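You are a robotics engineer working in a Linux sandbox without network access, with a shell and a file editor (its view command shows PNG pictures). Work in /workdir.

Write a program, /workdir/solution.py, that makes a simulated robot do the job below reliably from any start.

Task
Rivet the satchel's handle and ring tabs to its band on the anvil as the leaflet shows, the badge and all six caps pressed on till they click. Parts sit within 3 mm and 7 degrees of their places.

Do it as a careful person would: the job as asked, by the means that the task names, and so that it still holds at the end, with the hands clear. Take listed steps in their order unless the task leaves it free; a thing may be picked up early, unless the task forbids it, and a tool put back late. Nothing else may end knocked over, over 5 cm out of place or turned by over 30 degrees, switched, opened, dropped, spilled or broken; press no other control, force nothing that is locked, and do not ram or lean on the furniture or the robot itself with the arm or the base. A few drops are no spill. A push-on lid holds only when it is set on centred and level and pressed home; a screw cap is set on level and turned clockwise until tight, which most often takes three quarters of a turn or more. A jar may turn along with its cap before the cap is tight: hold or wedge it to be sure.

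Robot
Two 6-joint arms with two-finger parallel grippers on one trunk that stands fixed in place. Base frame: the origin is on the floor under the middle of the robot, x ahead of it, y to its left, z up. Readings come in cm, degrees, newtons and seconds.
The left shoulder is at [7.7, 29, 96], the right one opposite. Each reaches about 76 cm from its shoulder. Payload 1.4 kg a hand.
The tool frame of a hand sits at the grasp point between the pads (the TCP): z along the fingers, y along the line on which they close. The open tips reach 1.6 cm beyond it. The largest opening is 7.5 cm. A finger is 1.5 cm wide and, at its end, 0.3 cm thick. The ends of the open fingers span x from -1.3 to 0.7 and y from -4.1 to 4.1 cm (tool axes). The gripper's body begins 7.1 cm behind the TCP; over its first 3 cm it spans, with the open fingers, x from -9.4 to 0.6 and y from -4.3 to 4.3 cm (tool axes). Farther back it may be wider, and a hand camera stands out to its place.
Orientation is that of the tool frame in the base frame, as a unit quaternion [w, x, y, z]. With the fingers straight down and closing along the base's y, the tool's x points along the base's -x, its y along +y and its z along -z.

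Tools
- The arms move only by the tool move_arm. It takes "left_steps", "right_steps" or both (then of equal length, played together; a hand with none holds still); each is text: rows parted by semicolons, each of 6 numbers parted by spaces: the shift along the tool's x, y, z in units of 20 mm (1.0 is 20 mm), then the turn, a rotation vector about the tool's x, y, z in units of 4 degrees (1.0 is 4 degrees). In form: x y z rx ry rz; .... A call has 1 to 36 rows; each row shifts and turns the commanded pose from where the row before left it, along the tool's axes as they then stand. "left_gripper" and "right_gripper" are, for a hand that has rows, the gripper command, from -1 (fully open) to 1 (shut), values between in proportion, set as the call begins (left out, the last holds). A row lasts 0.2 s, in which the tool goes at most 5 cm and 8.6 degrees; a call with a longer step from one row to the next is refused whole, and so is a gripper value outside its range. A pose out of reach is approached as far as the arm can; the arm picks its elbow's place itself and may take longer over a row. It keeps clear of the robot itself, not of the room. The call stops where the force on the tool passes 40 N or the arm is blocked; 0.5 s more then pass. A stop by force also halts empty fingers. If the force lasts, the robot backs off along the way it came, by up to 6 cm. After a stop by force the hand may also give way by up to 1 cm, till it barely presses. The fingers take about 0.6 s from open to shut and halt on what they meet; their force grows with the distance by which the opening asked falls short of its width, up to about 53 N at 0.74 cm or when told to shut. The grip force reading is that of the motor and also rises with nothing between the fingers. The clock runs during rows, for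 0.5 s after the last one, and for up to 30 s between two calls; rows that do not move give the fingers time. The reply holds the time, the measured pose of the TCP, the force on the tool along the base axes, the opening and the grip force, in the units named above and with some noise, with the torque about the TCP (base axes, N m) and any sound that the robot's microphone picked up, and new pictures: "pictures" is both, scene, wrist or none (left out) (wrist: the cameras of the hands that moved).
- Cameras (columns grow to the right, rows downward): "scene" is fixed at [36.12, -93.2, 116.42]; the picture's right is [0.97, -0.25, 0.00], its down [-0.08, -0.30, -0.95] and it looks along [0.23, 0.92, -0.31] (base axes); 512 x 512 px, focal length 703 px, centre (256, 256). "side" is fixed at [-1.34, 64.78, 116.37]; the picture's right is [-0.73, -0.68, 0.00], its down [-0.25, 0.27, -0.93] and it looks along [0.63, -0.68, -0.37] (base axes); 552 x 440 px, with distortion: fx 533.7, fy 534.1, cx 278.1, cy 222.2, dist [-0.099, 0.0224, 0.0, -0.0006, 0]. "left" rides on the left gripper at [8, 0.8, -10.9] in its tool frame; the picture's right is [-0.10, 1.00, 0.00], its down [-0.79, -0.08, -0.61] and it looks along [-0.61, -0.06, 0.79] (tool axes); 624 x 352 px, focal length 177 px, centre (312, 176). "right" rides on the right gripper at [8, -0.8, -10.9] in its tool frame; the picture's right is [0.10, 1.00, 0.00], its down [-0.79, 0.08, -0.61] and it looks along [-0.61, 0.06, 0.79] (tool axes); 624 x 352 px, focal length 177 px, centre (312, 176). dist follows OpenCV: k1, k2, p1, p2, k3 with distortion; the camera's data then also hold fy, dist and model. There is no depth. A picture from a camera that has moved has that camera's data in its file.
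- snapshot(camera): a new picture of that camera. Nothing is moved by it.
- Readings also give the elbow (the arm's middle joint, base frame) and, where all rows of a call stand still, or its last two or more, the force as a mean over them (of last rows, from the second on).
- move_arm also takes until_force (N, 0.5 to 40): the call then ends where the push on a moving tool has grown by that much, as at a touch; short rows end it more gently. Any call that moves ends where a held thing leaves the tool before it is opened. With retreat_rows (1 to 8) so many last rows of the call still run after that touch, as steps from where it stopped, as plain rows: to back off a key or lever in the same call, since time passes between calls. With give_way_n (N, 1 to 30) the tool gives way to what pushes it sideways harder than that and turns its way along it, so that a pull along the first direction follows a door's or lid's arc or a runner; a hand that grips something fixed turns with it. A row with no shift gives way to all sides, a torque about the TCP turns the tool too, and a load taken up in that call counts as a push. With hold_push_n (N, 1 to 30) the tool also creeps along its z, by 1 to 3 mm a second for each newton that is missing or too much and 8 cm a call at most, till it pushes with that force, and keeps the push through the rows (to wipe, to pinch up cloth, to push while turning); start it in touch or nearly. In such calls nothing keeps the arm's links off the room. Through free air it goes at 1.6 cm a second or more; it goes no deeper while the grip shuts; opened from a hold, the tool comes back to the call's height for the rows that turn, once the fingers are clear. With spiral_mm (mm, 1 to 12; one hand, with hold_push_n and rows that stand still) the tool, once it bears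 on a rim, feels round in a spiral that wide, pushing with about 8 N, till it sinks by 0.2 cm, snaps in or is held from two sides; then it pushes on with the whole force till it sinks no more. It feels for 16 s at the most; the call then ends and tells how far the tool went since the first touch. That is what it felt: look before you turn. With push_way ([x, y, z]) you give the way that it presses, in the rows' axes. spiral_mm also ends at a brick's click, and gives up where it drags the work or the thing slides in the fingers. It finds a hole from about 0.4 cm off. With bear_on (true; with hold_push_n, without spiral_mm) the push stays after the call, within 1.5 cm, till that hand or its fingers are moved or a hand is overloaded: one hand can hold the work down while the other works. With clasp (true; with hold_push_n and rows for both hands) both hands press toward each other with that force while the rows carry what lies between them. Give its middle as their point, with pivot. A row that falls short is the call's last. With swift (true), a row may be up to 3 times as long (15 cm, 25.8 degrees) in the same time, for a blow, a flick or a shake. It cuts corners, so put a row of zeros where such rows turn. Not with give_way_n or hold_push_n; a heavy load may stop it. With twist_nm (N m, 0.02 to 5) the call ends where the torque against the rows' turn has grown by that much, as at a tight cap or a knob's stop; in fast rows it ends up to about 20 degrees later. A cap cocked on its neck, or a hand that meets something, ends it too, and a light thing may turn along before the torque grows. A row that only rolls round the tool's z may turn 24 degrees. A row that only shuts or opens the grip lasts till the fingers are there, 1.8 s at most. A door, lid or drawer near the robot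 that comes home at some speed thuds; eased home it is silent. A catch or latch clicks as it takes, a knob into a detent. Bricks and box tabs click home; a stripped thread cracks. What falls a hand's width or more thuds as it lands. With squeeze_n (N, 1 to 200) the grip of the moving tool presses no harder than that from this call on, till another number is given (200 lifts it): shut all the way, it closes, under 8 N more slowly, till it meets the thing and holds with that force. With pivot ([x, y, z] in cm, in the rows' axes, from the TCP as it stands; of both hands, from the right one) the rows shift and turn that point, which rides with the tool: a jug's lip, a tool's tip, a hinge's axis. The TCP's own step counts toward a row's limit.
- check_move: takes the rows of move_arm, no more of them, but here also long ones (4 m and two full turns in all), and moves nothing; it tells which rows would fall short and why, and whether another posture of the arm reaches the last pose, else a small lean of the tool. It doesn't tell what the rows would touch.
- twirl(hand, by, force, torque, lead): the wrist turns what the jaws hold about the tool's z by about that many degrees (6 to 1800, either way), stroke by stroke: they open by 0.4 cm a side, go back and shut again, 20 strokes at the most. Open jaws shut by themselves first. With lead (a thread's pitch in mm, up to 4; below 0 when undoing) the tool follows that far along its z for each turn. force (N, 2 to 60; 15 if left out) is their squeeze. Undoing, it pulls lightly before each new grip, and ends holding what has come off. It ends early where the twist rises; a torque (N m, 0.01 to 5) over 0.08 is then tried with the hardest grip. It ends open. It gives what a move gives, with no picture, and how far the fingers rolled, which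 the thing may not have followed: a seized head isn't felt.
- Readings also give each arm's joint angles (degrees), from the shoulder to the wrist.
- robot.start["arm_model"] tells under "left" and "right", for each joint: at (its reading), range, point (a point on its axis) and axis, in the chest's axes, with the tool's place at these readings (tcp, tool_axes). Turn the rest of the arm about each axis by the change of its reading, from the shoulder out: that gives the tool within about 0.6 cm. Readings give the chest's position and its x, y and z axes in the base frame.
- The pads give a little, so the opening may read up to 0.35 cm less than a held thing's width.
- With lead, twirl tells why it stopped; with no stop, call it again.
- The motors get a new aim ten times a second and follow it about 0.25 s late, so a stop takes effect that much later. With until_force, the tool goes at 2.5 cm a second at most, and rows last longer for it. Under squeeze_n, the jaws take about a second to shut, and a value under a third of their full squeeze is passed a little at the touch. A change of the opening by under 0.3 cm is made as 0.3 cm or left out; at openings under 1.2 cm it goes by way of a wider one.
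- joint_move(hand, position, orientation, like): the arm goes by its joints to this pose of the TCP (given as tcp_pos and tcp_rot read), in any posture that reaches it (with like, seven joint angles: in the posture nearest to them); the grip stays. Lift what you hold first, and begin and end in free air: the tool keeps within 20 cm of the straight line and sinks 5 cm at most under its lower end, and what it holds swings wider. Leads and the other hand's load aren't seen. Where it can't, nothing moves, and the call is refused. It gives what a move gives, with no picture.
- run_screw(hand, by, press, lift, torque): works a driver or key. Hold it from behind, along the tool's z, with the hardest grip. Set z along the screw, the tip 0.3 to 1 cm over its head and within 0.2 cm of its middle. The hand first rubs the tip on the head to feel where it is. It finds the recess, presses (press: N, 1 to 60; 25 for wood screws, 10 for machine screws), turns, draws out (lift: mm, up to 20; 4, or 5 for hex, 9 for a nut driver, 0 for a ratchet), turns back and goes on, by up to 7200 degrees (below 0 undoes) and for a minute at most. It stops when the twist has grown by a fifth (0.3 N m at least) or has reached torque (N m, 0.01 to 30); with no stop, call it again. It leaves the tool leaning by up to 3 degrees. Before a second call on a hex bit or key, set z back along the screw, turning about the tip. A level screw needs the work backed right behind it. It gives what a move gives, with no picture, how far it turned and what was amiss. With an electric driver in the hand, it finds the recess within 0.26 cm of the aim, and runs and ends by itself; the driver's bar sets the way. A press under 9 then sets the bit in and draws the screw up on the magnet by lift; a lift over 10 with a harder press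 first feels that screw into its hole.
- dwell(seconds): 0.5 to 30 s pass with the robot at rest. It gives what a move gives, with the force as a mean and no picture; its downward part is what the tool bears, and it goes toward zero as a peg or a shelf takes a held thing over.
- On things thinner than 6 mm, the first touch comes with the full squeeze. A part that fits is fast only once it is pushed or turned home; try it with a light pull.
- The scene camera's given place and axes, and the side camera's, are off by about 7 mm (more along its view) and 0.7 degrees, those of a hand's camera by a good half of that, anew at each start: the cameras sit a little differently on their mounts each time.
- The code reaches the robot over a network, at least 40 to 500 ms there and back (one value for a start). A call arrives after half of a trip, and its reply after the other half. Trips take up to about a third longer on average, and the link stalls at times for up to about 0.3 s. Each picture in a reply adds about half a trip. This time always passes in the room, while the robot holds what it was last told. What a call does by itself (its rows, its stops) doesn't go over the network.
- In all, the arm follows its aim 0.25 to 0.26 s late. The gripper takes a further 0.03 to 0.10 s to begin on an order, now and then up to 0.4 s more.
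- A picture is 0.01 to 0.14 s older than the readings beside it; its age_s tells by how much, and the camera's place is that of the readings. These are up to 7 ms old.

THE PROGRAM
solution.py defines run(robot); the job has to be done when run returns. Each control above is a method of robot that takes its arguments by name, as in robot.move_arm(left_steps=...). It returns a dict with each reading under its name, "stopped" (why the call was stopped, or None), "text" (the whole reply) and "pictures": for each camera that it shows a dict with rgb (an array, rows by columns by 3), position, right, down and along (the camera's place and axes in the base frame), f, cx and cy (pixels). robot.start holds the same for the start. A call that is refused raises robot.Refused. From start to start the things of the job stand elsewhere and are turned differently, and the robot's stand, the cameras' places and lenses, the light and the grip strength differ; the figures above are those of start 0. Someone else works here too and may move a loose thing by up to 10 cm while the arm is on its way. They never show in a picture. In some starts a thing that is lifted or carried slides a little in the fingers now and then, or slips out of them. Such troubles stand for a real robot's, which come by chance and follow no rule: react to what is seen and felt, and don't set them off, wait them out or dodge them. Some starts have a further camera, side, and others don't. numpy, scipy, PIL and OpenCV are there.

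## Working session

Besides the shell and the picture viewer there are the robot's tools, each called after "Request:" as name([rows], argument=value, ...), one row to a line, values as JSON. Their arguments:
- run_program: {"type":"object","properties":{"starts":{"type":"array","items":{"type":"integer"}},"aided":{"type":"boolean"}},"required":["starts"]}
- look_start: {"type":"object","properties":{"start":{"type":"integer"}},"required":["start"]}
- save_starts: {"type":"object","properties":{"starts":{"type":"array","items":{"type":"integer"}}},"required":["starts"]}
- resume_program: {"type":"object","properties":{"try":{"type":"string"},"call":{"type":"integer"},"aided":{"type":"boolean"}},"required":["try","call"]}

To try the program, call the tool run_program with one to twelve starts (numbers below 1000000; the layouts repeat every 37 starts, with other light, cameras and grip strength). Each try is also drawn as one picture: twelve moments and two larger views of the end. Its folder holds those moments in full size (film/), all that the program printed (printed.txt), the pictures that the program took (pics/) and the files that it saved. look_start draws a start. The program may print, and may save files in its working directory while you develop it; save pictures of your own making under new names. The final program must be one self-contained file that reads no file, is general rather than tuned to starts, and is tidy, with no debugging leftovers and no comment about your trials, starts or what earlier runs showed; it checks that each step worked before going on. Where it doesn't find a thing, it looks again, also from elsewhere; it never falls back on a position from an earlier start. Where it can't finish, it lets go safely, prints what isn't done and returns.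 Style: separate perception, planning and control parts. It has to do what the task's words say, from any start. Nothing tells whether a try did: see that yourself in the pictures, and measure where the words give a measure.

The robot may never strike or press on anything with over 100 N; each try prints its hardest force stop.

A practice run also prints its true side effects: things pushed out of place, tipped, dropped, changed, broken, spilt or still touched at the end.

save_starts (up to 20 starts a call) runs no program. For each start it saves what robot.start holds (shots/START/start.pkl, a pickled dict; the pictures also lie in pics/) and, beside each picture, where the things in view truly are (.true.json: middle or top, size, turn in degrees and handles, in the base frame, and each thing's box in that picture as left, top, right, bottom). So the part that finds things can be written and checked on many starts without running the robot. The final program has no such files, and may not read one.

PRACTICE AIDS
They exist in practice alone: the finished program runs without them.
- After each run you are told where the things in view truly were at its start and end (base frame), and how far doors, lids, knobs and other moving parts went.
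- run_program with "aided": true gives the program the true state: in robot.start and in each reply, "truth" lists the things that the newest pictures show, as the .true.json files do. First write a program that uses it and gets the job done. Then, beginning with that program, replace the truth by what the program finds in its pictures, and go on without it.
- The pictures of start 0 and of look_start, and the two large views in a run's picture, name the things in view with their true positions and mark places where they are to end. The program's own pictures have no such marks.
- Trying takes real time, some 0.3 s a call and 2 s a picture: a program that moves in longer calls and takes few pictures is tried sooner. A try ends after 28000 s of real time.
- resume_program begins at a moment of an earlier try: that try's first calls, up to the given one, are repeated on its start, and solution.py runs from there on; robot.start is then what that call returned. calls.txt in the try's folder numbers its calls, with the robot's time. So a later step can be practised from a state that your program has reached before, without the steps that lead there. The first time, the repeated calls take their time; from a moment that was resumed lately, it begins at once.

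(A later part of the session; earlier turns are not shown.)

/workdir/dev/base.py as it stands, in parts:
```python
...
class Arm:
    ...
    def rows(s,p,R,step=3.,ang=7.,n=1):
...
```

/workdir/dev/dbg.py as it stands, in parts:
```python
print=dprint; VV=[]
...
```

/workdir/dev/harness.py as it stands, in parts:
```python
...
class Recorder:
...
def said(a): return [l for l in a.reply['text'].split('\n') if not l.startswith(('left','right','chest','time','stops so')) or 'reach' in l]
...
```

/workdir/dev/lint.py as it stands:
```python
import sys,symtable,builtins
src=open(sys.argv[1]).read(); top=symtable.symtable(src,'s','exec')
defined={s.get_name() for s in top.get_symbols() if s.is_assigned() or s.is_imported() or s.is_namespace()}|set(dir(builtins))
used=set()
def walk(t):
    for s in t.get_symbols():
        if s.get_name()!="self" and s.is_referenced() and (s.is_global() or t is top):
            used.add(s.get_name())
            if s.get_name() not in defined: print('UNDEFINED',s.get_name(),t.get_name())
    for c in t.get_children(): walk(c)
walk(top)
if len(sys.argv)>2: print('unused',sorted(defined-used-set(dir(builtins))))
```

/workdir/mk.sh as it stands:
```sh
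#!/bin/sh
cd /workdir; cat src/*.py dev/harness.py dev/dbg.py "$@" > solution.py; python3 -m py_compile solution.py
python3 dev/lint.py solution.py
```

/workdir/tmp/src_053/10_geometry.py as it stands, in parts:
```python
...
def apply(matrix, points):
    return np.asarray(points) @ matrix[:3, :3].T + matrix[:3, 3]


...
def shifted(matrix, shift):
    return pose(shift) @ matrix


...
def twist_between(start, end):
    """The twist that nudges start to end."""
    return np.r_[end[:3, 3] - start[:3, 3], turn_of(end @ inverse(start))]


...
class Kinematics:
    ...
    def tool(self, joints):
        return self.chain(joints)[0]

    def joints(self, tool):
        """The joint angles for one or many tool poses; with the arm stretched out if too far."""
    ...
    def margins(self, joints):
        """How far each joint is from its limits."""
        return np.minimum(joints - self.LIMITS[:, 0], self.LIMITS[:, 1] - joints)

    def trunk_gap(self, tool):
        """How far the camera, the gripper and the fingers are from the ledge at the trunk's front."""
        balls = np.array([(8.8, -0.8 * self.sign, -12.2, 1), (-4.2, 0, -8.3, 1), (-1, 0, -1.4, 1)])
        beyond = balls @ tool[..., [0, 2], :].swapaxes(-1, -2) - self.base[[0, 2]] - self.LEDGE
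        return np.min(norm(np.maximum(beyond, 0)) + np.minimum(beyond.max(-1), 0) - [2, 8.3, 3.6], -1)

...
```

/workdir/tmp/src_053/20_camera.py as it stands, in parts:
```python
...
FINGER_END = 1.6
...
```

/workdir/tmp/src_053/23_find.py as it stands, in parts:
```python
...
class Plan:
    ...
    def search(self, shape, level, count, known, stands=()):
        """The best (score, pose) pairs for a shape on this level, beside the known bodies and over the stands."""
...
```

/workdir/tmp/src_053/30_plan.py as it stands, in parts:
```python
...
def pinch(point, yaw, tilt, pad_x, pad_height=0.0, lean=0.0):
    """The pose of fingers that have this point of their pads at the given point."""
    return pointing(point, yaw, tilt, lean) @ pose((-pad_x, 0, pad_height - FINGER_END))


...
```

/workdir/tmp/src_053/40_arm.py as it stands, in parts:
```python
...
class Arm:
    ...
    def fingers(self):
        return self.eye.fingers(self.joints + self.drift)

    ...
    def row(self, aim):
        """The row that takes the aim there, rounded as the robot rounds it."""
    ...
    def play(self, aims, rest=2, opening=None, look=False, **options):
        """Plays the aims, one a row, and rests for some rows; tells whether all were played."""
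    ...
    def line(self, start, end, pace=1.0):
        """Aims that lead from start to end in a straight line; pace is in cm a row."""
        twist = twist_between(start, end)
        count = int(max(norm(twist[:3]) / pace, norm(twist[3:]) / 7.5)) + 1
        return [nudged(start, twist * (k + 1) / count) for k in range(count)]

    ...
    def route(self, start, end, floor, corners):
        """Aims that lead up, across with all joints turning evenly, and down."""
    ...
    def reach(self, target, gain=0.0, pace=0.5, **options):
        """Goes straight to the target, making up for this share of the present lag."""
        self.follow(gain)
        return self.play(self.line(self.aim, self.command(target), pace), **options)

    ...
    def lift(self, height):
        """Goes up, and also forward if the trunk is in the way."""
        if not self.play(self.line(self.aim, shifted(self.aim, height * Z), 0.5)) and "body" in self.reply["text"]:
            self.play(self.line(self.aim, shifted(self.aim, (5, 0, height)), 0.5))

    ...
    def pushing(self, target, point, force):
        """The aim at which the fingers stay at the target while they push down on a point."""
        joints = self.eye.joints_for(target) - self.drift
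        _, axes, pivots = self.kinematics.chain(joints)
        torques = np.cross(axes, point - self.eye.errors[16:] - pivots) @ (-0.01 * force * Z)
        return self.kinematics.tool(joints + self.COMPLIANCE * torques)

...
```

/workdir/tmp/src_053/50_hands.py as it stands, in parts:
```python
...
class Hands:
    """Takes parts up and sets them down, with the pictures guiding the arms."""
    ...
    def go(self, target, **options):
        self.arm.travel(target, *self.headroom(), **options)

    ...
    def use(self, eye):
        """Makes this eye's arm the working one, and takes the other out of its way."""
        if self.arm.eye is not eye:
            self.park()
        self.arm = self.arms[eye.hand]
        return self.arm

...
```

```bash
cd /workdir; cat > tmp/x_press.py <<'EOF'

def run(robot):
    robot=Recorder(robot); H=Hands(robot); arm=H.use(H.arms['right'].eye); K=arm.kinematics
    # reach probing near the trunk
    for (x,y) in ((18,-25.7),(17,-25.8),(18,-15),(18,-5),(16,-35),(20,-25)):
        res=[]
        for yaw in range(-180,180,30):
            for tilt in (-30,-15,0,15,30):
                T=pinch((x,y,74.9),yaw,tilt,0.2)
                j=K.joints(T)
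                if K.margins(j).min()<1: continue
                a=arm.aim; rows=[arm.row(b) for b in arm.route(a,shifted(T,14*Z),0,np.zeros((1,3)))[::2]]+[arm.row(shifted(T,h*Z)) for h in (14,9,6,3,1.5,0)]; arm.aim=a
                t=robot.check_move(right_steps=';'.join(rows[-36:]))['text'] if len(rows)<=36 else 'short long'
                res.append('%d/%d m%.0f g%.1f %s'%(yaw,tilt,K.margins(j).min(),K.trunk_gap(T),'OK' if 'short' not in t else 'no:%d/%d '%(int(__import__('re').search(r'row (\d+)',t)[1]) if 'row' in t else -1,len(rows))+('body' if 'body' in t else 'other')))
        print((x,y),*res,sep='\n   ')
    place=np.array([61,-30,74.0])
    T=pinch(place,0,25,0.6)
    H.go(shifted(T,3*Z),opening=0,squeeze_n=200)
    for _ in range(14):
        arm.reach(shifted(arm.fingers,-0.5*Z),0.0) if 0 else arm.play([shifted(arm.aim,-0.5*Z)])
        print('down',arm.fingers[:3,3],arm.force)
        if arm.force[2]>4: break
    target=arm.fingers; pt=apply(target,(0.6,0,FINGER_END)); j0=arm.joints.copy(); z0=K.tool(j0)[:3,3]
    def to(f,rest=0,**o):
        ok=arm.play(arm.line(arm.aim,arm.pushing(target,pt,f),3.5),rest=rest,**o)
        rep('to %.1f rest %d'%(f,rest)); return ok
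    def rep(s): print(s,'lag',(K.joints(arm.aim)-arm.joints).round(1),'cmd',(K.joints(arm.aim)-j0)[1].round(1),'sink',(K.tool(arm.joints)[:3,3]-z0).round(3),arm.force,said(arm))
    for f in (3,6,9,12,15,18): to(f)
    to(25)
    for _ in range(3): arm.play([],rest=5); rep('hold')
    arm.play([arm.pushing(target,pt,f) for f in (23,25,23,25,23,25,23,25,25)]); rep('dither down')
    to(29); to(25,3); to(20); to(15); to(20); to(25)
    for f in np.arange(27,38,1.0):
        if not to(f,6): break
    arm.lift(3); arm.play([],rest=3)
    H.go(shifted(T,3*Z)); 
    for _ in range(14):
        arm.play([shifted(arm.aim,-0.5*Z)])
        if arm.force[2]>4: break
    target=arm.fingers; pt=apply(target,(0.6,0,FINGER_END)); j0=arm.joints.copy(); z0=K.tool(j0)[:3,3]
    for f in (3,6,9,12,15,18,22,26): to(f)
    for n in (28,30,30):
        a=arm.aim; way=twist_between(a,arm.pushing(target,pt,30))[:3]@a[:3,:3]
        arm.play([],rest=15,hold_push_n=n); rep('hold_push %d'%n)
        if arm.reply['stopped']: break
    arm.play([],rest=2); rep('after')
    arm.lift(3)
EOF
./mk.sh tmp/x_press.py
```

```text
(no output)
```

Request:
run_program(starts=[32])

```text
start 32: the program ran to its end; ended at 92 s after 278 calls; force stops 0; side effects: none; picture: runs/054_start32/film.png
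truly, at the start (base frame, cm): stiffening strip middle [43.2, 38.7, 76.1], turned 0.0 degrees; leather band middle [43.2, 32.0, 76.2], turned 0.0 degrees; rivet post middle [54.4, 4.3, 75.6], turned 58.0 degrees; rivet post middle [63.7, -14.7, 74.8], turned 146.0 degrees; rivet post middle [60.0, -7.3, 74.8], turned 23.0 degrees; rivet post middle [69.6, -1.2, 74.8], turned -127.0 degrees; rivet post middle [50.1, -21.5, 76.0], turned -89.0 degrees; rivet post middle [49.9, -7.6, 74.8], turned -44.0 degrees; leather handle middle [59.4, 9.5, 76.7], turned -89.0 degrees; ring tab middle [34.8, 21.1, 75.5], turned -86.0 degrees; ring tab middle [67.7, 8.6, 75.5], turned -149.0 degrees; rivet cap middle [56.9, -20.7, 75.7], turned -35.0 degrees; rivet cap middle [40.0, -3.6, 74.5], turned 28.0 degrees; rivet cap middle [54.8, -2.9, 75.3], turned 175.0 degrees; rivet cap middle [36.2, 4.2, 74.5], turned -167.0 degrees; rivet cap middle [54.2, 12.7, 75.3], turned -77.0 degrees
truly, at the end (base frame, cm): stiffening strip middle [43.2, 38.7, 76.1], turned 0.0 degrees; leather band middle [43.2, 32.0, 76.2], turned 0.0 degrees; rivet post middle [63.7, -14.7, 74.8], turned 146.0 degrees; rivet post middle [60.0, -7.3, 74.8], turned 23.0 degrees; rivet post middle [69.6, -1.2, 74.8], turned -127.0 degrees; rivet post middle [50.1, -21.5, 76.0], turned -89.0 degrees; rivet post middle [49.9, -7.6, 74.8], turned -44.0 degrees; leather handle middle [59.4, 9.5, 76.7], turned -89.0 degrees; ring tab middle [34.8, 21.1, 75.5], turned -86.0 degrees; ring tab middle [67.7, 8.6, 75.5], turned -149.0 degrees; rivet cap middle [56.9, -20.7, 75.7], turned -35.0 degrees; rivet cap middle [40.0, -3.6, 74.5], turned 28.0 degrees; rivet cap middle [54.8, -2.9, 75.3], turned 175.0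 degrees; rivet cap middle [36.2, 4.2, 74.5], turned -167.0 degrees; rivet cap middle [54.2, 12.7, 75.3], turned -77.0 degrees; rivet cap middle [40.2, 8.8, 74.5], turned 12.0 degrees
```

```bash
cd /workdir; cat runs/054_start32/dev.txt | cut -c1-260 | awk '/^   /{printf "%s |",$0; next} {print "\n"$0}' | sed 's/   //g' | grep -v '^$'
```

```text
(18, -25.7)
-90/-30 m16 g-5.8 no:9/16 body |-90/-15 m8 g-5.8 no:9/16 body |-90/0 m6 g-5.8 no:11/18 body |-90/15 m7 g-5.8 no:13/20 body |-60/-30 m29 g-1.4 no:10/14 body |-60/-15 m18 g-2.4 no:10/14 body |-60/0 m11 g-3.6 no:9/16 body |-60/15 m7 g-4.9 no:11/17 body |-60/30 m9 g-6.4 no:12/19 body |-30/-30 m39 g1.1 no:8/12 body |-30/-15 m26 g0.1 no:9/13 body |-30/0 m15 g-2.0 no:10/14 body |-30/15 m5 g-4.3 no:11/15 body |0/-30 m45 g1.4 OK |0/-15 m31 g0.8 no:9/12 body |0/0 m17 g-1.4 no:5/12 body |0/15 m3 g-4.1 no:5/12 body |30/-30 m44 g1.1 no:9/13 body |30/-15 m31 g0.1 no:8/12 body |30/0 m17 g-2.0 no:6/12 body |30/15 m3 g-4.3 no:5/12 body |60/-30 m41 g-1.4 no:10/14 body |60/-15 m28 g-2.4 no:10/14 body |60/0 m15 g-3.6 no:10/14 body |60/15 m4 g-4.9 no:10/14 body |90/-30 m32 g-5.8 no:12/16 body |90/-15 m21 g-5.8 no:12/16 body |90/0 m12 g-5.8 no:12/16 body |90/15 m6 g-5.8 no:10/16 body |90/30 m6 g-5.8 no:9/16 body |120/-30 m20 g-10.2 no:15/19 body |120/-15 m11 g-9.2 no:13/19 body |120/0 m7 g-8.0 no:12/19 body |120/15 m9 g-6.6 no:12/19 body |150/-30 m5 g-12.7 no:13/21 body |150/0 m2 g-9.2 no:13/21 body |
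(17, -25.8)
-90/-30 m14 g-6.8 no:9/16 body |-90/-15 m6 g-6.8 no:9/16 body |-90/0 m4 g-6.8 no:10/18 body |-90/15 m5 g-6.8 no:13/20 body |-60/-30 m27 g-2.4 no:10/14 body |-60/-15 m16 g-3.4 no:8/14 body |-60/0 m8 g-4.6 no:9/16 body |-60/15 m5 g-5.9 no:10/17 body |-60/30 m8 g-7.4 no:12/19 body |-30/-30 m36 g0.1 no:8/12 body |-30/-15 m24 g-0.9 no:9/13 body |-30/0 m12 g-3.0 no:10/14 body |-30/15 m3 g-5.3 no:8/15 body |0/-30 m42 g0.4 OK |0/-15 m28 g-0.2 no:8/12 body |0/0 m15 g-2.4 no:5/12 body |0/15 m1 g-5.1 no:5/12 body |30/-30 m43 g0.1 no:9/13 body |30/-15 m29 g-0.9 no:9/13 body |30/0 m15 g-3.0 no:6/12 body |30/15 m1 g-5.3 no:5/12 body |60/-30 m39 g-2.4 no:10/14 body |60/-15 m26 g-3.4 no:10/14 body |60/0 m13 g-4.6 no:10/14 body |60/15 m2 g-5.9 no:10/14 body |90/-30 m31 g-6.8 no:12/16 body |90/-15 m20 g-6.8 no:12/16 body |90/0 m10 g-6.8 no:10/16 body |90/15 m4 g-6.8 no:9/16 body |90/30 m4 g-6.8 no:9/16 body |120/-30 m19 g-11.2 no:13/19 body |120/-15 m10 g-10.2 no:12/19 body |120/0 m6 g-9.0 no:12/19 body |120/15 m7 g-7.6 no:12/19 body |150/-30 m6 g-12.7 no:12/21 body |
(18, -15)
-180/-30 m11 g-12.7 no:19/23 body |-180/-15 m11 g-10.7 no:19/23 body |-180/0 m2 g-9.2 no:20/24 body |-90/-30 m2 g-5.8 no:15/19 body |-90/-15 m1 g-5.8 no:16/20 body |-60/-30 m23 g-1.4 no:12/16 body |-60/-15 m18 g-2.4 no:13/17 body |-60/0 m19 g-3.6 no:15/19 body |-60/15 m5 g-4.9 no:16/20 body |-30/-30 m40 g1.1 no:10/14 body |-30/-15 m31 g0.1 no:11/15 body |-30/0 m24 g-2.0 no:12/16 body |-30/15 m21 g-4.3 no:13/17 body |-30/30 m20 g-6.8 no:15/19 body |0/-30 m43 g1.4 OK |0/-15 m41 g0.8 OK |0/0 m29 g-1.4 OK |0/15 m19 g-4.1 no:12/15 body |0/30 m11 g-6.9 no:13/16 body |30/-30 m36 g1.1 no:10/14 body |30/-15 m47 g0.1 no:10/14 body |30/0 m32 g-2.0 no:10/14 body |30/15 m17 g-4.3 no:11/15 body |30/30 m3 g-6.8 no:8/15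 body |60/-30 m34 g-1.4 no:11/15 body |60/-15 m48 g-2.4 no:11/15 body |60/0 m32 g-3.6 no:11/15 body |60/15 m17 g-4.9 no:11/15 body |60/30 m2 g-6.4 no:8/15 body |90/-30 m39 g-5.8 no:12/16 body |90/-15 m44 g-5.8 no:12/16 body |90/0 m30 g-5.8 no:12/16 body |90/15 m18 g-5.8 no:12/16 body |90/30 m7 g-5.8 no:12/16 body |120/-30 m46 g-10.2 no:15/19 body |120/-15 m35 g-9.2 no:15/19 body |120/0 m26 g-8.0 no:15/19 body |120/15 m20 g-6.6 no:15/19 body |120/30 m18 g-5.2 no:15/19 body |150/-30 m30 g-12.7 no:17/21 body |150/-15 m24 g-10.7 no:17/21 body |150/0 m21 g-9.2 no:17/21 body |150/15 m18 g-7.3 no:17/21 body |150/30 m2 g-4.8 no:17/21 body |
(18, -5)
-180/-30 m31 g-12.7 no:19/23 body |-180/-15 m21 g-10.7 no:19/23 body |-180/0 m11 g-9.2 no:20/24 body |-180/15 m1 g-7.5 no:20/23 body |-60/-30 m21 g-1.4 no:15/19 body |-60/-15 m12 g-2.4 no:15/19 body |-60/0 m2 g-3.6 no:16/20 body |-30/-30 m50 g1.1 no:12/16 body |-30/-15 m43 g0.1 no:13/17 body |-30/0 m33 g-2.0 no:14/18 body |-30/15 m23 g-4.3 no:14/18 body |-30/30 m11 g-6.8 no:15/19 body |0/-30 m37 g1.4 OK |0/-15 m50 g0.8 OK |0/0 m48 g-1.4 OK |0/15 m40 g-4.1 no:13/16 body |0/30 m35 g-6.9 no:14/17 body |30/-30 m24 g1.1 no:11/15 body |30/-15 m42 g0.1 no:11/15 body |30/0 m52 g-2.0 no:11/15 body |30/15 m38 g-4.3 no:12/16 body |30/30 m25 g-6.8 no:12/16 body |60/-30 m19 g-1.4 no:8/16 other |60/-15 m39 g-2.4 no:12/16 body |60/0 m54 g-3.6 no:12/16 body |60/15 m37 g-4.9 no:12/16 body |60/30 m20 g-6.4 no:12/16 body |90/-30 m22 g-5.8 no:10/17 other |90/-15 m41 g-5.8 no:12/16 body |90/0 m53 g-5.8 no:12/16 body |90/15 m37 g-5.8 no:12/16 body |90/30 m23 g-5.8 no:12/16 body |120/-30 m33 g-10.2 no:15/19 body |120/-15 m48 g-9.2 no:15/19 body |120/0 m49 g-8.0 no:15/19 body |120/15 m39 g-6.6 no:15/19 body |120/30 m31 g-5.2 no:15/19 body |150/-30 m51 g-12.7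 no:17/21 body |150/-15 m49 g-10.7 no:17/21 body |150/0 m42 g-9.2 no:17/21 body |150/15 m32 g-7.3 no:17/21 body |150/30 m21 g-4.8 no:17/21 body |
(16, -35)
-150/-30 m8 g-12.7 no:12/21 body |-120/-30 m21 g-12.2 no:12/19 body |-120/-15 m11 g-10.7 no:11/19 body |-120/0 m5 g-9.2 no:11/19 body |-120/15 m5 g-8.4 no:11/19 body |-90/-30 m32 g-7.8 no:12/16 body |-90/-15 m20 g-7.8 no:12/16 body |-90/0 m10 g-7.8 no:10/16 body |-90/15 m3 g-7.8 no:9/16 body |-90/30 m2 g-7.8 no:10/18 body |-60/-30 m39 g-3.4 no:10/14 body |-60/-15 m26 g-4.4 no:10/14 body |-60/0 m13 g-5.6 no:10/14 body |-30/-30 m42 g-0.9 no:8/12 body |-30/-15 m28 g-1.9 no:7/11 body |-30/0 m14 g-4.0 no:5/12 body |0/-30 m40 g-0.6 no:7/11 body |0/-15 m26 g-1.2 no:7/11 body |0/0 m13 g-3.4 no:8/12 body |30/-30 m34 g-0.9 no:8/12 body |30/-15 m21 g-1.9 no:7/11 body |30/0 m10 g-4.0 no:8/12 body |30/15 m2 g-6.3 no:6/12 body |60/-30 m24 g-3.4 no:9/14 body |60/-15 m14 g-4.4 no:7/14 body |60/0 m6 g-5.6 no:7/14 body |60/15 m4 g-6.9 no:7/14 body |60/30 m3 g-8.3 no:9/16 body |90/-30 m11 g-7.8 no:8/16 body |90/-15 m3 g-7.8 no:9/16 body |90/0 m2 g-7.8 no:9/16 body |
(20, -25)
-90/-30 m18 g-3.8 no:12/16 body |-90/-15 m11 g-3.8 no:13/17 body |-90/0 m10 g-3.8 no:14/18 body |-90/15 m7 g-3.8 no:16/20 body |-60/-30 m33 g0.6 no:10/14 body |-60/-15 m23 g-0.4 no:11/15 body |-60/0 m15 g-1.6 no:12/16 body |-60/15 m11 g-2.9 no:13/17 body |-60/30 m13 g-5.1 no:15/19 body |-30/-30 m44 g3.1 OK |-30/-15 m31 g2.1 OK |-30/0 m19 g0.0 OK |-30/15 m9 g-2.3 no:12/15 body |-30/30 m3 g-5.1 no:13/16 body |0/-30 m42 g3.4 OK |0/-15 m36 g2.8 OK |0/0 m22 g0.6 no:8/12 body |0/15 m8 g-2.1 no:5/12 body |30/-30 m41 g3.1 OK |30/-15 m37 g2.1 OK |30/0 m22 g0.0 no:8/12 body |30/15 m7 g-2.3 no:5/12 body |60/-30 m45 g0.6 no:10/14 body |60/-15 m33 g-0.4 no:10/14 body |60/0 m20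 g-1.6 no:10/14 body |60/15 m9 g-2.9 no:10/14 body |90/-30 m37 g-3.8 no:12/16 body |90/-15 m25 g-3.8 no:12/16 body |90/0 m16 g-3.8 no:12/16 body |90/15 m11 g-3.8 no:12/16 body |90/30 m10 g-3.8 no:12/16 body |120/-30 m23 g-8.2 no:15/19 body |120/-15 m15 g-7.2 no:15/19 body |120/0 m12 g-6.0 no:15/19 body |120/15 m13 g-4.6 no:15/19 body |150/-30 m6 g-11.4 no:14/21 body |150/-15 m3 g-9.7 no:14/21 body |150/0 m4 g-7.6 no:14/21 body |
down [ 60.93 -30.11  78.41] [0.95 0.13 0.61]
down [ 60.98 -30.11  78.07] [-0.04 -0.02  0.64]
down [ 60.91 -30.06  77.48] [0.75 0.18 0.05]
down [ 61.02 -30.05  77.14] [ 0.03 -0.09  0.3 ]
down [ 60.86 -30.05  76.49] [-0.87 -0.38  0.25]
down [ 60.93 -30.05  75.97] [-0.13 -0.18  0.47]
down [ 60.96 -30.05  75.59] [-1.83  0.31  0.33]
down [ 60.95 -30.04  75.02] [-0.52 -0.31  1.47]
down [ 60.95 -30.05  74.98] [-1.36 -0.41  3.28]
down [ 60.95 -30.05  74.94] [-1.61 -0.24.64]
to 3.0 rest 0 lag [ 0.1.1  0.5  0.9 -0.  -0. ] cmd 1.1 sink [-0.01 -0. 0.06] [2.2 0.5 3.4] []
to 6.0 rest 0 lag [0.  2.1 1.1 1.8 0.  0. ] cmd 2.1 sink [-0.07  0.-0.02] [ 1.6 -0.4  5.9] []
to 9.0 rest 0 lag [-0.2.9  2.1  2.4 -0.  -0. ] cmd 3.1 sink [-0.09  0.-0.13] [1.3 0.3 7.5] []
to 12.0 rest 0 lag [-0.1  3.8  2.7  3.3 -0.2  0. ] cmd 4.1 sink [-0.14  0.03 -0.19] [1.2 0.  9.9] []
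to 15.0 rest 0 lag [-0.1  4.7  3.3  4.1 -0.  -0. ] cmd 5.2 sink [-0.23  0.08 -0.33] [-1.0.3 11.5] []
to 18.0 rest 0 lag [-0.1  5.7  3.8  5.0.1 -0.1] cmd 6.2 sink [-0.32  0.12 -0.42] [-1.9 -0.6 14.9] []
to 25.0 rest 0 lag [-0.1  8.2  4.7  7.5  0.2  0. ] cmd 8.6 sink [-0.46  0.14 -0.63] [-0.8 -0.7 21.8] []
hold lag [-0.1  8.3  4.4  7.6  0.1 -0. ] cmd 8.6 sink [-0.58  0.11 -0.69] [-0.01 -0.25 20.79] []
hold lag [-0.1  8.3  4.4  7.6  0.1 -0. ] cmd 8.6 sink [-0.58  0.11 -0.7 ] [-0.20.01 21.52] []
hold lag [-0.1  8.3  4.4  7.6  0.1 -0. ] cmd 8.6 sink [-0.58  0.11 -0.7 ] [-0.24 -0.21 21.41] []
dither down lag [-0.1  8.1  4.7  7.3  0.1 -0. ] cmd 8.6 sink [-0.61  0.11 -0.73] [ 0.13 -0.06 21.19] []
to 29.0 rest 0 lag [ 0. -0.  0. -0.  0.  0.] cmd -0.3 sink [0.1  0.15 0.04] [ 1.3 -0.5  1.5] ['stopped in row 1 (right hand): the arm was blocked (hand on something outside); the commanded pose is now the measured one']
to 25.0 rest 3 lag [0. 0. 0. 0. 0. 0.] cmd -0.2 sink [0.33 0.12 0.1 ] [ 0.09  0.16 21.77] ['stopped in row 8 (right hand): the arm was blocked (hand on something outside); the commanded pose is now the measured one']
to 20.0 rest 0 lag [0.1 6.9 2.7 7.6 0.3 0.1] cmd 6.9 sink [-0.16 -0.05 -0.51] [ 1.0.7 16.9] []
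to 15.0 rest 0 lag [ 0.1  5.2.4  5.5  0.2 -0.1] cmd 5.2 sink [-0.04 -0.07 -0.34] [ 1.3  0.  14.7] []
to 20.0 rest 0 lag [ 0.1  6.9  2.9  7.6  0.2 -0.1] cmd 6.9 sink [-0.14 -0.04 -0.49] [ 1.4 -0.4 18.6] []
to 25.0 rest 0 lag [ 0. -0.  0.  0.  0.  0.] cmd -0.5 sink [0.41 0.01 0.1 ] [-0.6 -0.7  0.3] ['stopped in row 1 (right hand): the arm was blocked (hand on something outside); the commanded pose is now the measured one']
to 27.0 rest 6 lag [ 0.  0.  0. -0.  0.  0.] cmd -0.5 sink [ 0.45 -0.03  0.06] [ 0.23 -0.2  22.49] ['stopped in row 11 (right hand): the arm was blocked (hand on something outside); the commanded pose is now the measured one']
to 3.0 rest 0 lag [ 0.0.8  1.0.4 -0.1 -0.1] cmd 1.0 sink [-0.03 -0.03 -0.02] [2.1 0.  4.9] []
to 6.0 rest 0 lag [-0.1.9  1.4  1.3 -0.  -0.1] cmd 2.0 sink [-0.06  0.02 -0.09] [2.8 0.4 7.7] []
to 9.0 rest 0 lag [-0.2.9  1.5  2.6  0.1 -0.1] cmd 3.0 sink [-0.14  0.05 -0.24] [-1.5 -0.7  8.4] []
to 12.0 rest 0 lag [-0.3.7  2.5  2.8  0.  -0. ] cmd 4.1 sink [-0.20.02 -0.29] [-0.4 -0.1 10.4] []
to 15.0 rest 0 lag [-0.4.9  2.7  4.0.1 -0. ] cmd 5.1 sink [-0.22  0.06 -0.34] [ 1.6 -0.5 15.3] []
to 18.0 rest 0 lag [-0.1  5.9  3.4.9 -0.  -0.1] cmd 6.1 sink [-0.36  0.06 -0.48] [-0.3  0.9 16.9] []
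to 22.0 rest 0 lag [-0.1  7.1  3.8  5.9  0.1 -0.1] cmd 7.5 sink [-0.41  0.1  -0.6 ] [-0.2  0.  19.8] []
to 26.0 rest 0 lag [-0.8.5  3.9  7.3  0.2 -0.1] cmd 8.8 sink [-0.66  0.05 -0.87] [-1.5 -0.9 22.5] []
hold_push 28 lag [ 0. -0.  0. -0.  0.  0.] cmd 0.3 sink [ 0.06  0.08 -0.03] [-1.7  -0.24 26.3 ] ['stopped in row 15 (right hand): the arm was blocked (hand on something outside); the commanded pose is now the measured one']
after lag [ 0. -0.  0. -0.  0.  0.] cmd 0.3 sink [ 0.06  0.08 -0.03] [-1.53  0.22.75] []
```

```bash
cd /workdir; sed -n 1,420p src/23_find.py
```

```text
def ramp(values, low, high):
    return np.clip((values - low) / (high - low), 0, 1)


# How much colours, given by their channels, look like a material, from 0 to 1.
MATERIALS = {
    "light": lambda c: ramp(c("grey"), 0, 1.1),
    "gold": lambda c: ramp(c("gold"), 0.08, 0.3),
    "brown": lambda c: ramp(c("gold"), -0.04, -0.15) * ramp(c("grey"), 0.75, 0.55) * ramp(c("red"), 0.03, 0.1),
    "orange": lambda c: ramp(c("red"), 0.16, 0.22) * ramp(c("grey"), 0.45, 0.65),
    "wood": lambda c: ramp(abs(c("red") - 0.13), 0.1, 0.04) * ramp(c("gold"), -0.15, -0.05),
    "green": lambda c: ramp(c("red"), 0.0, -0.12) * ramp(c("gold"), 0.05, 0.2),
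    "grey": lambda c: ramp(abs(c("red")), 0.07, 0.03) * ramp(c("grey"), 0.5, 0.75),
}


class Plan:
    """Looks down on the table: the views are laid out on a level of the bench, in cells of a fixed size."""

    def __init__(self, views, bench, screens=(), cell=0.2, low=(-27, -38), high=(30, 54)):
        self.views, self.bench, self.screens, self.cell, self.mosaics = views, bench, screens, cell, {}
        self.grid = np.stack(np.meshgrid(*(np.arange(a, b, cell) for a, b in zip(low, high))), -1)

    def mosaic(self, material, height):
        """How much each cell looks like the material. Near views count most, and those hardly in
        which a screen may hide the cell."""
        if (material, height) not in self.mosaics:
            points = apply(self.bench, np.dstack([self.grid, np.full(self.grid.shape[:2], height)]))
            total = weights = 0
            for view in self.views:
                pixels, trust = view.project(points), np.full_like(view.clear, 30)
                for body in self.screens:
                    for piece in body.shape.solids:
                        fill(trust, view.project(apply(body.pose, piece.corners)))
                weight = sample(view.clear * trust, pixels, cv2.INTER_NEAREST) * norm(points - view.camera[:3, 3]) ** -3.0
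                total = total + weight * MATERIALS[material](functools.partial(channel, view.values("rgb", pixels)))
                weights = weights + weight
            self.mosaics[material, height] = (total / np.maximum(weights, 1e-9)).astype(np.float32)
        return self.mosaics[material, height]

    def is_ours(self, place):
        """Whether a small part at this place belongs to the job, and not to the one beside it."""
        x, y, _ = apply(inverse(self.bench), place)
        return x > -23 and y < 33

    def peaks(self, material, height, least):
        """The places at this height that look more like the material than those round them, the best first."""
        likeness = cv2.GaussianBlur(self.mosaic(material, height), (0, 0), 0.8)
        tops = (likeness == cv2.dilate(likeness, np.ones((7, 7)))) & (likeness > least)
        cells = self.grid[tops][np.argsort(-likeness[tops])]
        return apply(self.bench, prism(cells, height))

    def kernel(self, yaw, inside, reach):
        """A patch turned by yaw that averages over the cells where inside(along, across) holds."""
        ticks = np.arange(-int(reach / self.cell), int(reach / self.cell) + 1) * self.cell
        turned = (ticks + 1j * ticks[:, None]) * np.exp(-1j * np.radians(yaw))
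        patch = inside(turned.real, turned.imag).astype(np.float32)
        return patch / patch.sum()

    def search(self, shape, level, count, known, stands=()):
        """The best (score, pose) pairs for a shape on this level, beside the known bodies and over the stands."""
        terms, yaws, reach = PATTERNS[shape]
        best, best_yaws = -np.inf, 0
        for yaw in yaws:
            scores = sum(weight * cv2.filter2D(self.mosaic(material, level + height), -1, self.kernel(yaw, inside, reach),
                                               borderType=cv2.BORDER_REPLICATE) for weight, material, height, inside in terms)
            best, best_yaws = np.maximum(best, scores), np.where(scores > best, yaw, best_yaws)
        taken = np.zeros(self.grid.shape[:2], np.uint8)
        for body in known:
            for piece in body.shape.solids:
                corners = apply(inverse(self.bench) @ body.pose, piece.corners)
                fill(taken, (corners[:, :2] - self.grid[0, 0]) / self.cell)
        best, found = best - cv2.dilate(taken, np.ones((9, 9))), []
        for stand in stands:
            best -= norm(self.grid - apply(inverse(self.bench), stand.place)[:2]) > stand.shape.radius
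        for _ in range(count):
            cell = np.unravel_index(best.argmax(), best.shape)
            found.append((best[cell], self.bench @ pose((*self.grid[cell], level), best_yaws[cell] * Z)))
            best[norm(self.grid - self.grid[cell]) < 2.5] = -np.inf
        return found


def box(half_length, half_width, x=0.0, y=0.0):
    return lambda along, across: (abs(along - x) < half_length) & (abs(across - y) < half_width)


def rim(inner, outer):
    return lambda along, across: box(*outer)(along, across) & ~box(*inner)(along, across)


def mirrored(inside):
    return lambda along, across: inside(abs(along), abs(across))


def round_posts(inner, outer):
    def inside(along, across):
        distance = np.hypot(abs(along[..., None] - POST_PLACES).min(-1), across)
        return (inner <= distance) & (distance < outer)
    return inside


# What each kind of thing looks like from above: its terms, each a weight, a material, a height
# and a region; the yaws at which it may stand; and how far the terms reach.
PATTERNS = {
    ANVIL: ([(1, "light", 2.6, box(13.5, 0.9)), (-2, "light", 0.8, rim((14.2, 1.3), (15, 2.9))),
             (1, "light", 0.8, rim((15.3, 3.3), (16.3, 4.3)))], np.arange(20, 161, 2), 17),
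    BLOCK: ([(1, "wood", 1.2, box(5.8, 7.8)), (-1, "wood", 1.2, rim((6.3, 8.3), (8, 10)))], np.arange(0, 180, 3), 13),
    BAND: ([(1, "orange", 0.3, box(14, 1.8)), (-1, "orange", 0.3, rim((14.4, 2.2), (15.6, 3.2)))],
           np.arange(-90, 90, 2), 16),
    STRIP: ([(-1, "light", 0.15, round_posts(0, 0.25)), (1, "light", 0.15, round_posts(0.45, 1.0)),
             (0.4, "grey", 0.15, box(13, 1.2)), (-0.3, "grey", 0.15, mirrored(box(8, 0.3, 0, 1.9)))],
            np.arange(-90, 90, 1.5), 14),
    HANDLE: ([(0.7, "brown", 0.3, mirrored(box(2.2, 1.0, 8.2))), (0.3, "brown", 4.6, box(2, 0.6)),
              (-0.7, "brown", 0.3, mirrored(lambda a, b: (a > 7) & rim((10.9, 1.5), (11.8, 2.4))(a, b)))],
             np.arange(0, 180, 3), 12.5),
    TAB: ([(0.6, "brown", 0.3, box(0.9, 0.9, 0.1)), (0.3, "gold", 2.7, box(0.2, 0.7, 1.6)),
           (0.3, "gold", 1.4, lambda a, b: box(0.2, 0.2, 1.6, 1.35)(a, abs(b))),
           (-0.6, "brown", 0.3, lambda a, b: (a < 0.8) & rim((1.2, 1.3), (1.8, 1.9))(a, b))], np.arange(0, 360, 10), 2.7),
    BADGE: ([(0.5, "green", 0.75, box(0.55, 0.25)), (0.5, "gold", 0.6, mirrored(box(0.3, 0.35, 1.4))),
             (-0.5, "gold", 0.6, rim((2.1, 1.1), (2.5, 1.7)))], np.arange(0, 180, 7.5), 3.1),
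}


def refine(body, views, blockers=(), reaches=(3, 2, 1.5), fewest=8):
    """Fits the body's pose to its outlines; returns the share of them that was found in place."""
    for reach in reaches:
        sightings = [trace(view, body, reach, blockers) for view in views]
        adjust(sightings, [body], tolerance=reach / 2.5)
    return match_of(sightings, fewest)


def refine_from(starts, body, views, blockers, spread, enough=0.75):
    """Fits the body's pose from each of the starts until one matches well; keeps the best."""
    best = (-1, None)
    for start in starts:
        body.pose = start
        body.expect(spread)
        best = max(best, (refine(body, views, blockers, (4, 3, 2, 1.5, 1.5)), body.pose), key=lambda pair: pair[0])
        if best[0] > enough:
            break
    body.pose = best[1]
    return best[0]


def likely_poses(body, views, blockers, poses, axes, count=3):
    """Yields those of the poses, each shifted by up to 1.2 cm along two axes, that suit the views best."""
    shifts = np.array(list(itertools.product(np.arange(-12, 13) / 10, repeat=2))) @ axes
    scores, shown = np.zeros((2, len(poses), len(shifts)))
    for view in views:
        placed = outer_frame(view, body)
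        inward = inverse(view.camera) @ placed @ inverse(body.pose)
        offsets = shifts @ inward[:3, :3].T
        for look, points, _, normals in outline_samples(view, body, blockers, spacing=2 + body.shape.radius / 4):
            steps = normals * np.maximum(0.06 * view.scale(apply(placed, points)), 1)[:, None]
            for k, each in enumerate(poses):
                pixels = view.pixels(apply(inward @ each, points) + offsets[:, None])
                inside, outside = (view.values(look.channel, pixels + k * steps, look.stitched) for k in (-1, 1))
                clear = sample(view.clear, pixels, cv2.INTER_NEAREST)
                scores[k] += np.sum(np.sqrt(ramp(contrast(look, inside, outside), 0.02, 0.3)) * clear, 1)
                shown[k] += clear.sum(1)
    scores = scores / np.maximum(shown, 0.7 * shown.max() + 1) - 0.03 * norm(shifts)
    for _ in range(count):
        k, j = np.unravel_index(scores.argmax(), scores.shape)
        scores[max(k - 2, 0):k + 3, norm(shifts - shifts[j]) < 0.35] = -np.inf
        yield shifted(poses[k], shifts[j])


def refit(body, match_at, poses, axes, views, blockers, doubt):
    """Fits the body's pose from where it was, or from a likely pose if that matches better by
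    more than the doubt; returns the match."""
    start = body.pose
    fits = [(match_at(start), body.pose)]
    if fits[0][0] < 1 - doubt:
        body.pose = start
        fits += [(match_at(each), body.pose) for each in list(likely_poses(body, views[:2], blockers, poses, axes))]
    match, body.pose = max(fits, key=lambda fit: fit[0] + doubt * (fit is fits[0]))
    body.fits = [round(float(f[0]), 2) for f in fits]  #D
    return match


def doubles(body, others):
    """Whether a post or cap has been fitted onto another brass part."""
    def overlaps(other):
        if other.shape in ROUND:
            return norm(other.middle - body.middle) < 0.6
        return other.shape in (TAB, BADGE) and other.shape.distance(apply(inverse(other.pose), [body.middle])) < 0.3

    return body.shape in ROUND and any(overlaps(other) for other in others if other is not body and other.holder is None)


def refind(body, views, blockers):
    """Fits the pose of a standing part anew, also if it has been nudged; returns how well that matches."""
    spins = body.shape in ROUND and tilt_of(body.pose) % 140 < 40
    sweep = 0 if spins else min(50 / body.shape.radius, 20)

    def match_at(start):
        body.pose = start
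        body.expect((0.15, 0.15, 0.1 if body.shape in ROUND else 0.02, 0, 0, sweep / 6))
        match = refine(body, views, blockers, (4, 3, 2, 1.5)) * (not doubles(body, blockers))
        return min(match, 0.2 + least_match([trace(view, body, 1.5, blockers) for view in views], body))

    poses = [nudged(body.pose, np.r_[0 * Z, turn * Z]) for turn in np.unique(np.linspace(-sweep, sweep, 15))]
    return refit(body, match_at, poses, np.array([X, Y]), views, blockers, 0.1)


PINCH = pose((0.1, 0, FINGER_END - 0.6))  # about where the pads hold a part


def track_shutting(body, view, blockers):
    """Fits the pose of a part that the fingers have just pushed into line, and that still stands."""
    if body.shape in ROUND:
        body.expect((0.1, 0.03, 0.06, 1, 2, 0))
    else:
        up = view.fingers[2, :3]
        ahead = unit(np.cross(Y, up))
        body.expect((0.1, 0.05, 0.01, 3 if body.shape in TALL else 0.3, 0.05, 1),
                    frame(PINCH[:3, 3], ahead, np.cross(up, ahead), up))
    refine(body, [view], blockers, (6, 4, 3, 2, 1.5) if body.shape in TALL else (3, 2, 1.5))


def track(body, view, blockers, first):
    """Fits the pose of a held part, also if it has turned between the fingers; it cannot have slid
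    far from its first pose without dropping."""
    def slide():
        return apply(body.pose @ inverse(first), PINCH[:3, 3]) - PINCH[:3, 3]

    def match_at(start):
        body.pose = start
        body.expect((0.1, 0.03, 0.06, 1, 2, 0) if body.shape in ROUND else
                    (0.04, 0.02, 0.02, 1.5 if body.shape in TALL else 0.3, 1.5, 0.3), None if body.shape in ROUND else PINCH)
        return refine(body, [view], blockers, (3, 2, 1.5)) - 0.3 * max(norm(slide()) - 0.3, 0)

    if body.shape in ROUND:
        start, match = body.pose, match_of([trace(view, body, 1.5, blockers)])
        body.fits = [round(float(match), 2), round(float(match_at(start)), 2)]  #D
        if match_at(start) < max(match + 0.3, 0.75):
            body.pose = start
        return
    turns = np.linspace(-1, 1, 21) * min(130 / body.shape.radius, 30)
    poses = [PINCH @ pose(turn=turn * Y) @ inverse(PINCH) @ shifted(body.pose, -slide()) for turn in turns]
    refit(body, match_at, poses, 0.6 * np.array([X, Z]), [view], blockers, 0.25)


def best_views(views, place, blockers, count, radius=0.55):
    """The views that show most of a small thing at this place, and largest."""
    probes = place + radius * np.array([X, -X, Y, -Y, Z, 0 * Z])
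    merits = [np.mean(view.shows(probes) & ~hidden(view, probes, blockers)) ** 3 * view.scale(place)
              if view.shows(place) else 0 for view in views]
    return [views[i] for i in np.argsort(merits)[::-1][:count] if merits[i] > 0.3 * max(merits)]


BORE_PROBES = np.array([prism(circle(0.42), 0), prism(circle(0.1), 0)])


def silhouette(view, body):
    """The pixels round a small body, and how much of each it covers."""
    middle = apply(body.pose, body.shape.middle)
    half = int(min(1.25 * view.scale(middle) * norm(view.rays(view.project(middle))) + 3, 60))
    corner = np.round(view.project(middle)) - half
    drawn = np.zeros((8 * half, 8 * half), np.uint8)
    for piece in body.shape.solids:
        fill(drawn, (view.project(apply(body.pose, piece.corners)) - corner + 0.5) * 4 - 0.5, 255)
    drawn = cv2.resize(drawn.astype(np.float32) / 255, None, None, 0.25, 0.25, cv2.INTER_AREA)
    return np.dstack(np.meshgrid(*[np.arange(2 * half)] * 2)) + corner, cv2.GaussianBlur(drawn, (0, 0), 0.8)


def bore_shows(view, cap):
    """How well a view should show a cap's bore, from 0 to 1."""
    facing = -unit(view.camera[:3, 3] - cap.place) @ cap.pose[:3, 2]
    return ramp(facing, 0.3, 0.55) * ramp(view.scale(cap.place), 6, 12) * view.shows(apply(cap.pose, BORE_PROBES)).all()


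def bore_darkness(view, cap, shift):
    """How much darker than most of the rim round it a cap's bore is."""
    rim, bore = view.values("grey", view.project(apply(cap.pose, BORE_PROBES)) + shift)
    return 1 - bore.min() / max(np.percentile(rim, 20), 0.05)


def open_pixels(view, place, level, blockers):
    """The mask of a view's pixels in which nothing is in front of a small part that rests on this level."""
    pixels = np.argwhere(view.clear)[:, ::-1]
    pixels = pixels[norm(pixels - view.project(place)) < 2.5 * view.scale(place)]
    mask, origin, rays = np.zeros_like(view.clear), view.camera[:3, 3], unit(view.rays(pixels))
    if len(pixels):
        depths = np.minimum(norm(place - origin) - 0.3, (level + 0.3 - origin[2]) / np.minimum(rays[:, 2], -1e-3))
        mask[pixels[:, 1], pixels[:, 0]] = ~hidden(view, origin + rays * depths[:, None], blockers, 0.06)
    return mask


def gold_match(body, masks, play=0.25):
    """How well a gold body explains the gold round it, from about 1 down, in views that are given
    with the masks of their open pixels; each view may be off by the play."""
    misfit = total = 1e-6
    evidence = 0
    for view, mask in masks.items():
        pixels, drawn = silhouette(view, body)
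        near, shift = cv2.dilate(drawn, np.ones((5, 5))) > 0.02, np.zeros(2)
        limit = play * view.scale(body.place)
        for step in (1, 1, 0):
            usable = sample(mask, pixels + shift) * near
            gold = ramp(view.values("gold", pixels + shift), 0.05, 0.43)
            seen, modelled = (np.tensordot(usable * each + 1e-9, pixels) / np.sum(usable * each + 1e-9)
                              for each in (gold, drawn))
            shift = np.clip(shift + step * (seen - modelled), -limit, limit)
        misfit, total = misfit + np.sum(usable * (gold - drawn) ** 2), total + np.sum(usable * drawn ** 2)
        sharpness = body.shape is CAP and bore_shows(view, body)
        if sharpness:
            evidence += sharpness * np.clip(0.6 * (bore_darkness(view, body, shift) - 0.1 - 0.16 * sharpness), -0.08, 0.12)
    return 1 - misfit / total + np.clip(evidence, -0.15, 0.15)


# Each way that a post or cap can rest: the turn of its axis from upright, the height of its
# origin, and the point of its axis that looks like its middle.
RESTS = [(POST, 0, 0.0, 0.45), (POST, 106, 0.53, 0.5), (CAP, 0, 0.0, 0.45), (CAP, 90, 0.6, 0.45),
         (CAP, 180, 0.95, 0.45)]


def identify(place, level, views, blockers, rests=RESTS):
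    """The post or cap, resting on this level, that best explains the gold at this place."""
    best, masks = (-np.inf, None), {view: open_pixels(view, place, level, blockers) for view in views}
    for shape, tilt, height, middle in rests:
        options = []
        for yaw in np.arange(0, 360, 22.5) if tilt % 180 else [0]:
            guess = pose(turn=yaw * Z) @ pose(turn=tilt * Y)
            guess[:3, 3] = *(place - middle * guess[:3, 2])[:2], level + height
            options.append(Body(shape, guess, (1, 1, 0.03, 0, 0, 20 * (tilt % 180 > 0))))
        body = max(options, key=lambda option: gold_match(option, masks))
        refine(body, views, blockers, (2, 1.5, 1.5))
        best = max(best, (gold_match(body, masks) - 0.015 * (tilt > 0), body), key=lambda pair: pair[0])
    return best


def badge_likeness(badge, views):
    """How green a badge's face is and how brassy its back, in the views that show them; from 0 to 1."""
    total, weights = 0, 0.01
    for view in views:
        facing = unit(view.camera[:3, 3] - badge.middle) @ badge.pose[:3, 2]
        probes = apply(badge.pose, prism(circle(1, count=8) * (0.6, 0.2), 0.56 * (facing > 0)))
        colours = functools.partial(channel, view.values("rgb", view.project(probes)))
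        green, gold = MATERIALS["green"](colours), MATERIALS["gold"](colours)
        total += facing ** 2 * np.mean(green if facing > 0 else gold * (1 - green))
        weights += facing ** 2
    return total / weights


def identify_badge(flat, views, blockers):
    """The badge, on its pins, its edge or its face, that best explains the views over this level pose."""
    views, options = best_views(views, flat[:3, 3] + 0.5 * Z, blockers, 5), [(0, flat)]
    for roll in (19, -19, 90, -90, 180) if len(views) > 1 else ():
        badge = Body(OUTLINED_BADGE, flat)
        starts = [flat @ shifted(resting(BADGE, pose(turn=roll * X)), rise * Z) for rise in (0, 0.45)]
        match = refine_from(starts, badge, views, blockers, (1, 1, 0.3, 8, 8, 8), 0.88)
        options.append((match + 0.7 * badge_likeness(badge, views) - 0.55, badge.pose))
        print('     roll', roll, badge.place, 'tilt %.0f match %.2f like %.2f' % (tilt_of(badge.pose), match, badge_likeness(badge, views)))  #D
    score, best = max(options, key=lambda pair: pair[0])
    return score, Body(BADGE, best @ pose(turn=180 * (best[2, 1] < 0) * Z))  # always rolled the same way round


def reidentify(body, views, blockers, supports):
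    """What a small part turns out to be in these views, and how well that explains them."""
    lowest, under = apply(body.pose, body.shape.corners)[:, 2].min(), level_at(body.middle, supports)
    level = under if -0.1 < lowest - under < 0.7 else lowest
    if body.shape is BADGE:
        return identify_badge(pose((*body.middle[:2], level), heading(body.pose[:3, 0]) * Z), views, blockers)
    return identify(triangulate(views, np.r_[apply(body.pose, 0.45 * Z)[:2], level + 0.45]), level, views, blockers)


def level_at(place, supports):
    """The height of the top of whatever lies under this place."""
    level = TABLE
    for body in supports:
        inward = inverse(body.pose)
        for piece in body.shape.solids:
            start, end = apply(inward, [(*place[:2], TABLE + 10), (*place[:2], TABLE)])
            level = max(level, TABLE + 10 * (1 - piece.crossed(start, end[None], 0)[0]))
    return TABLE + ANVIL_PLATE if abs(level - TABLE - 0.58) < 0.05 else level


def find_rivets(plan, supports, blockers, known):
    """The posts and caps that the plan shows besides the known ones; the surest first."""
    options = []
    for height in (0, 1.0, 2.1, 2.85):
        for place in plan.peaks("gold", height + 0.45, 0.22):
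            levels = (level_at(place + step, supports) for step in 0.45 * np.array([0 * X, X, -X, Y, -Y]))
            level = next((level for level in levels if abs(level - TABLE - height) < 0.45), None)
            place[2] = (level or 0) + 0.45
            if level is None or not plan.is_ours(place) or any(
                    body.shape.distance(apply(inverse(body.pose), [place])) < 0.35 for body in (*known, *blockers)):
                continue
            seeing = best_views(plan.views, place, blockers, 6)
            if len(seeing) > 1:
                place = triangulate(seeing, place)
                if np.percentile([view.values("gold", view.project(place)) for view in seeing], 30) > 0.14:
                    options.append(identify(place, level, seeing, blockers))
    found = []
    for score, body in sorted(options, key=lambda pair: -pair[0]):
        if score > 0.45 and all(norm((body.middle - other.middle)[:2]) > 0.95 for other in (*known, *found)):
            body.certainty = score
            found.append(body)
    print('rivets', [describe((b.certainty, b)) for b in found])  #D
    return found


def triangulate(views, place):
    """Moves a place on its level to the middle of the gold that the views show round it."""
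    ticks = np.linspace(-0.8, 0.8, 17)
    around = np.dstack([*np.meshgrid(ticks, ticks), np.zeros((17, 17))]).reshape(-1, 3)
    for _ in range(2):
        gold = np.mean([np.clip(view.values("gold", view.project(place + around)), 0, 0.4)
                        for view in views], 0)
        weight = np.maximum(gold - 0.5 * gold.max(), 0) + 1e-9
        place = place + weight @ around / weight.sum()
    return place
```

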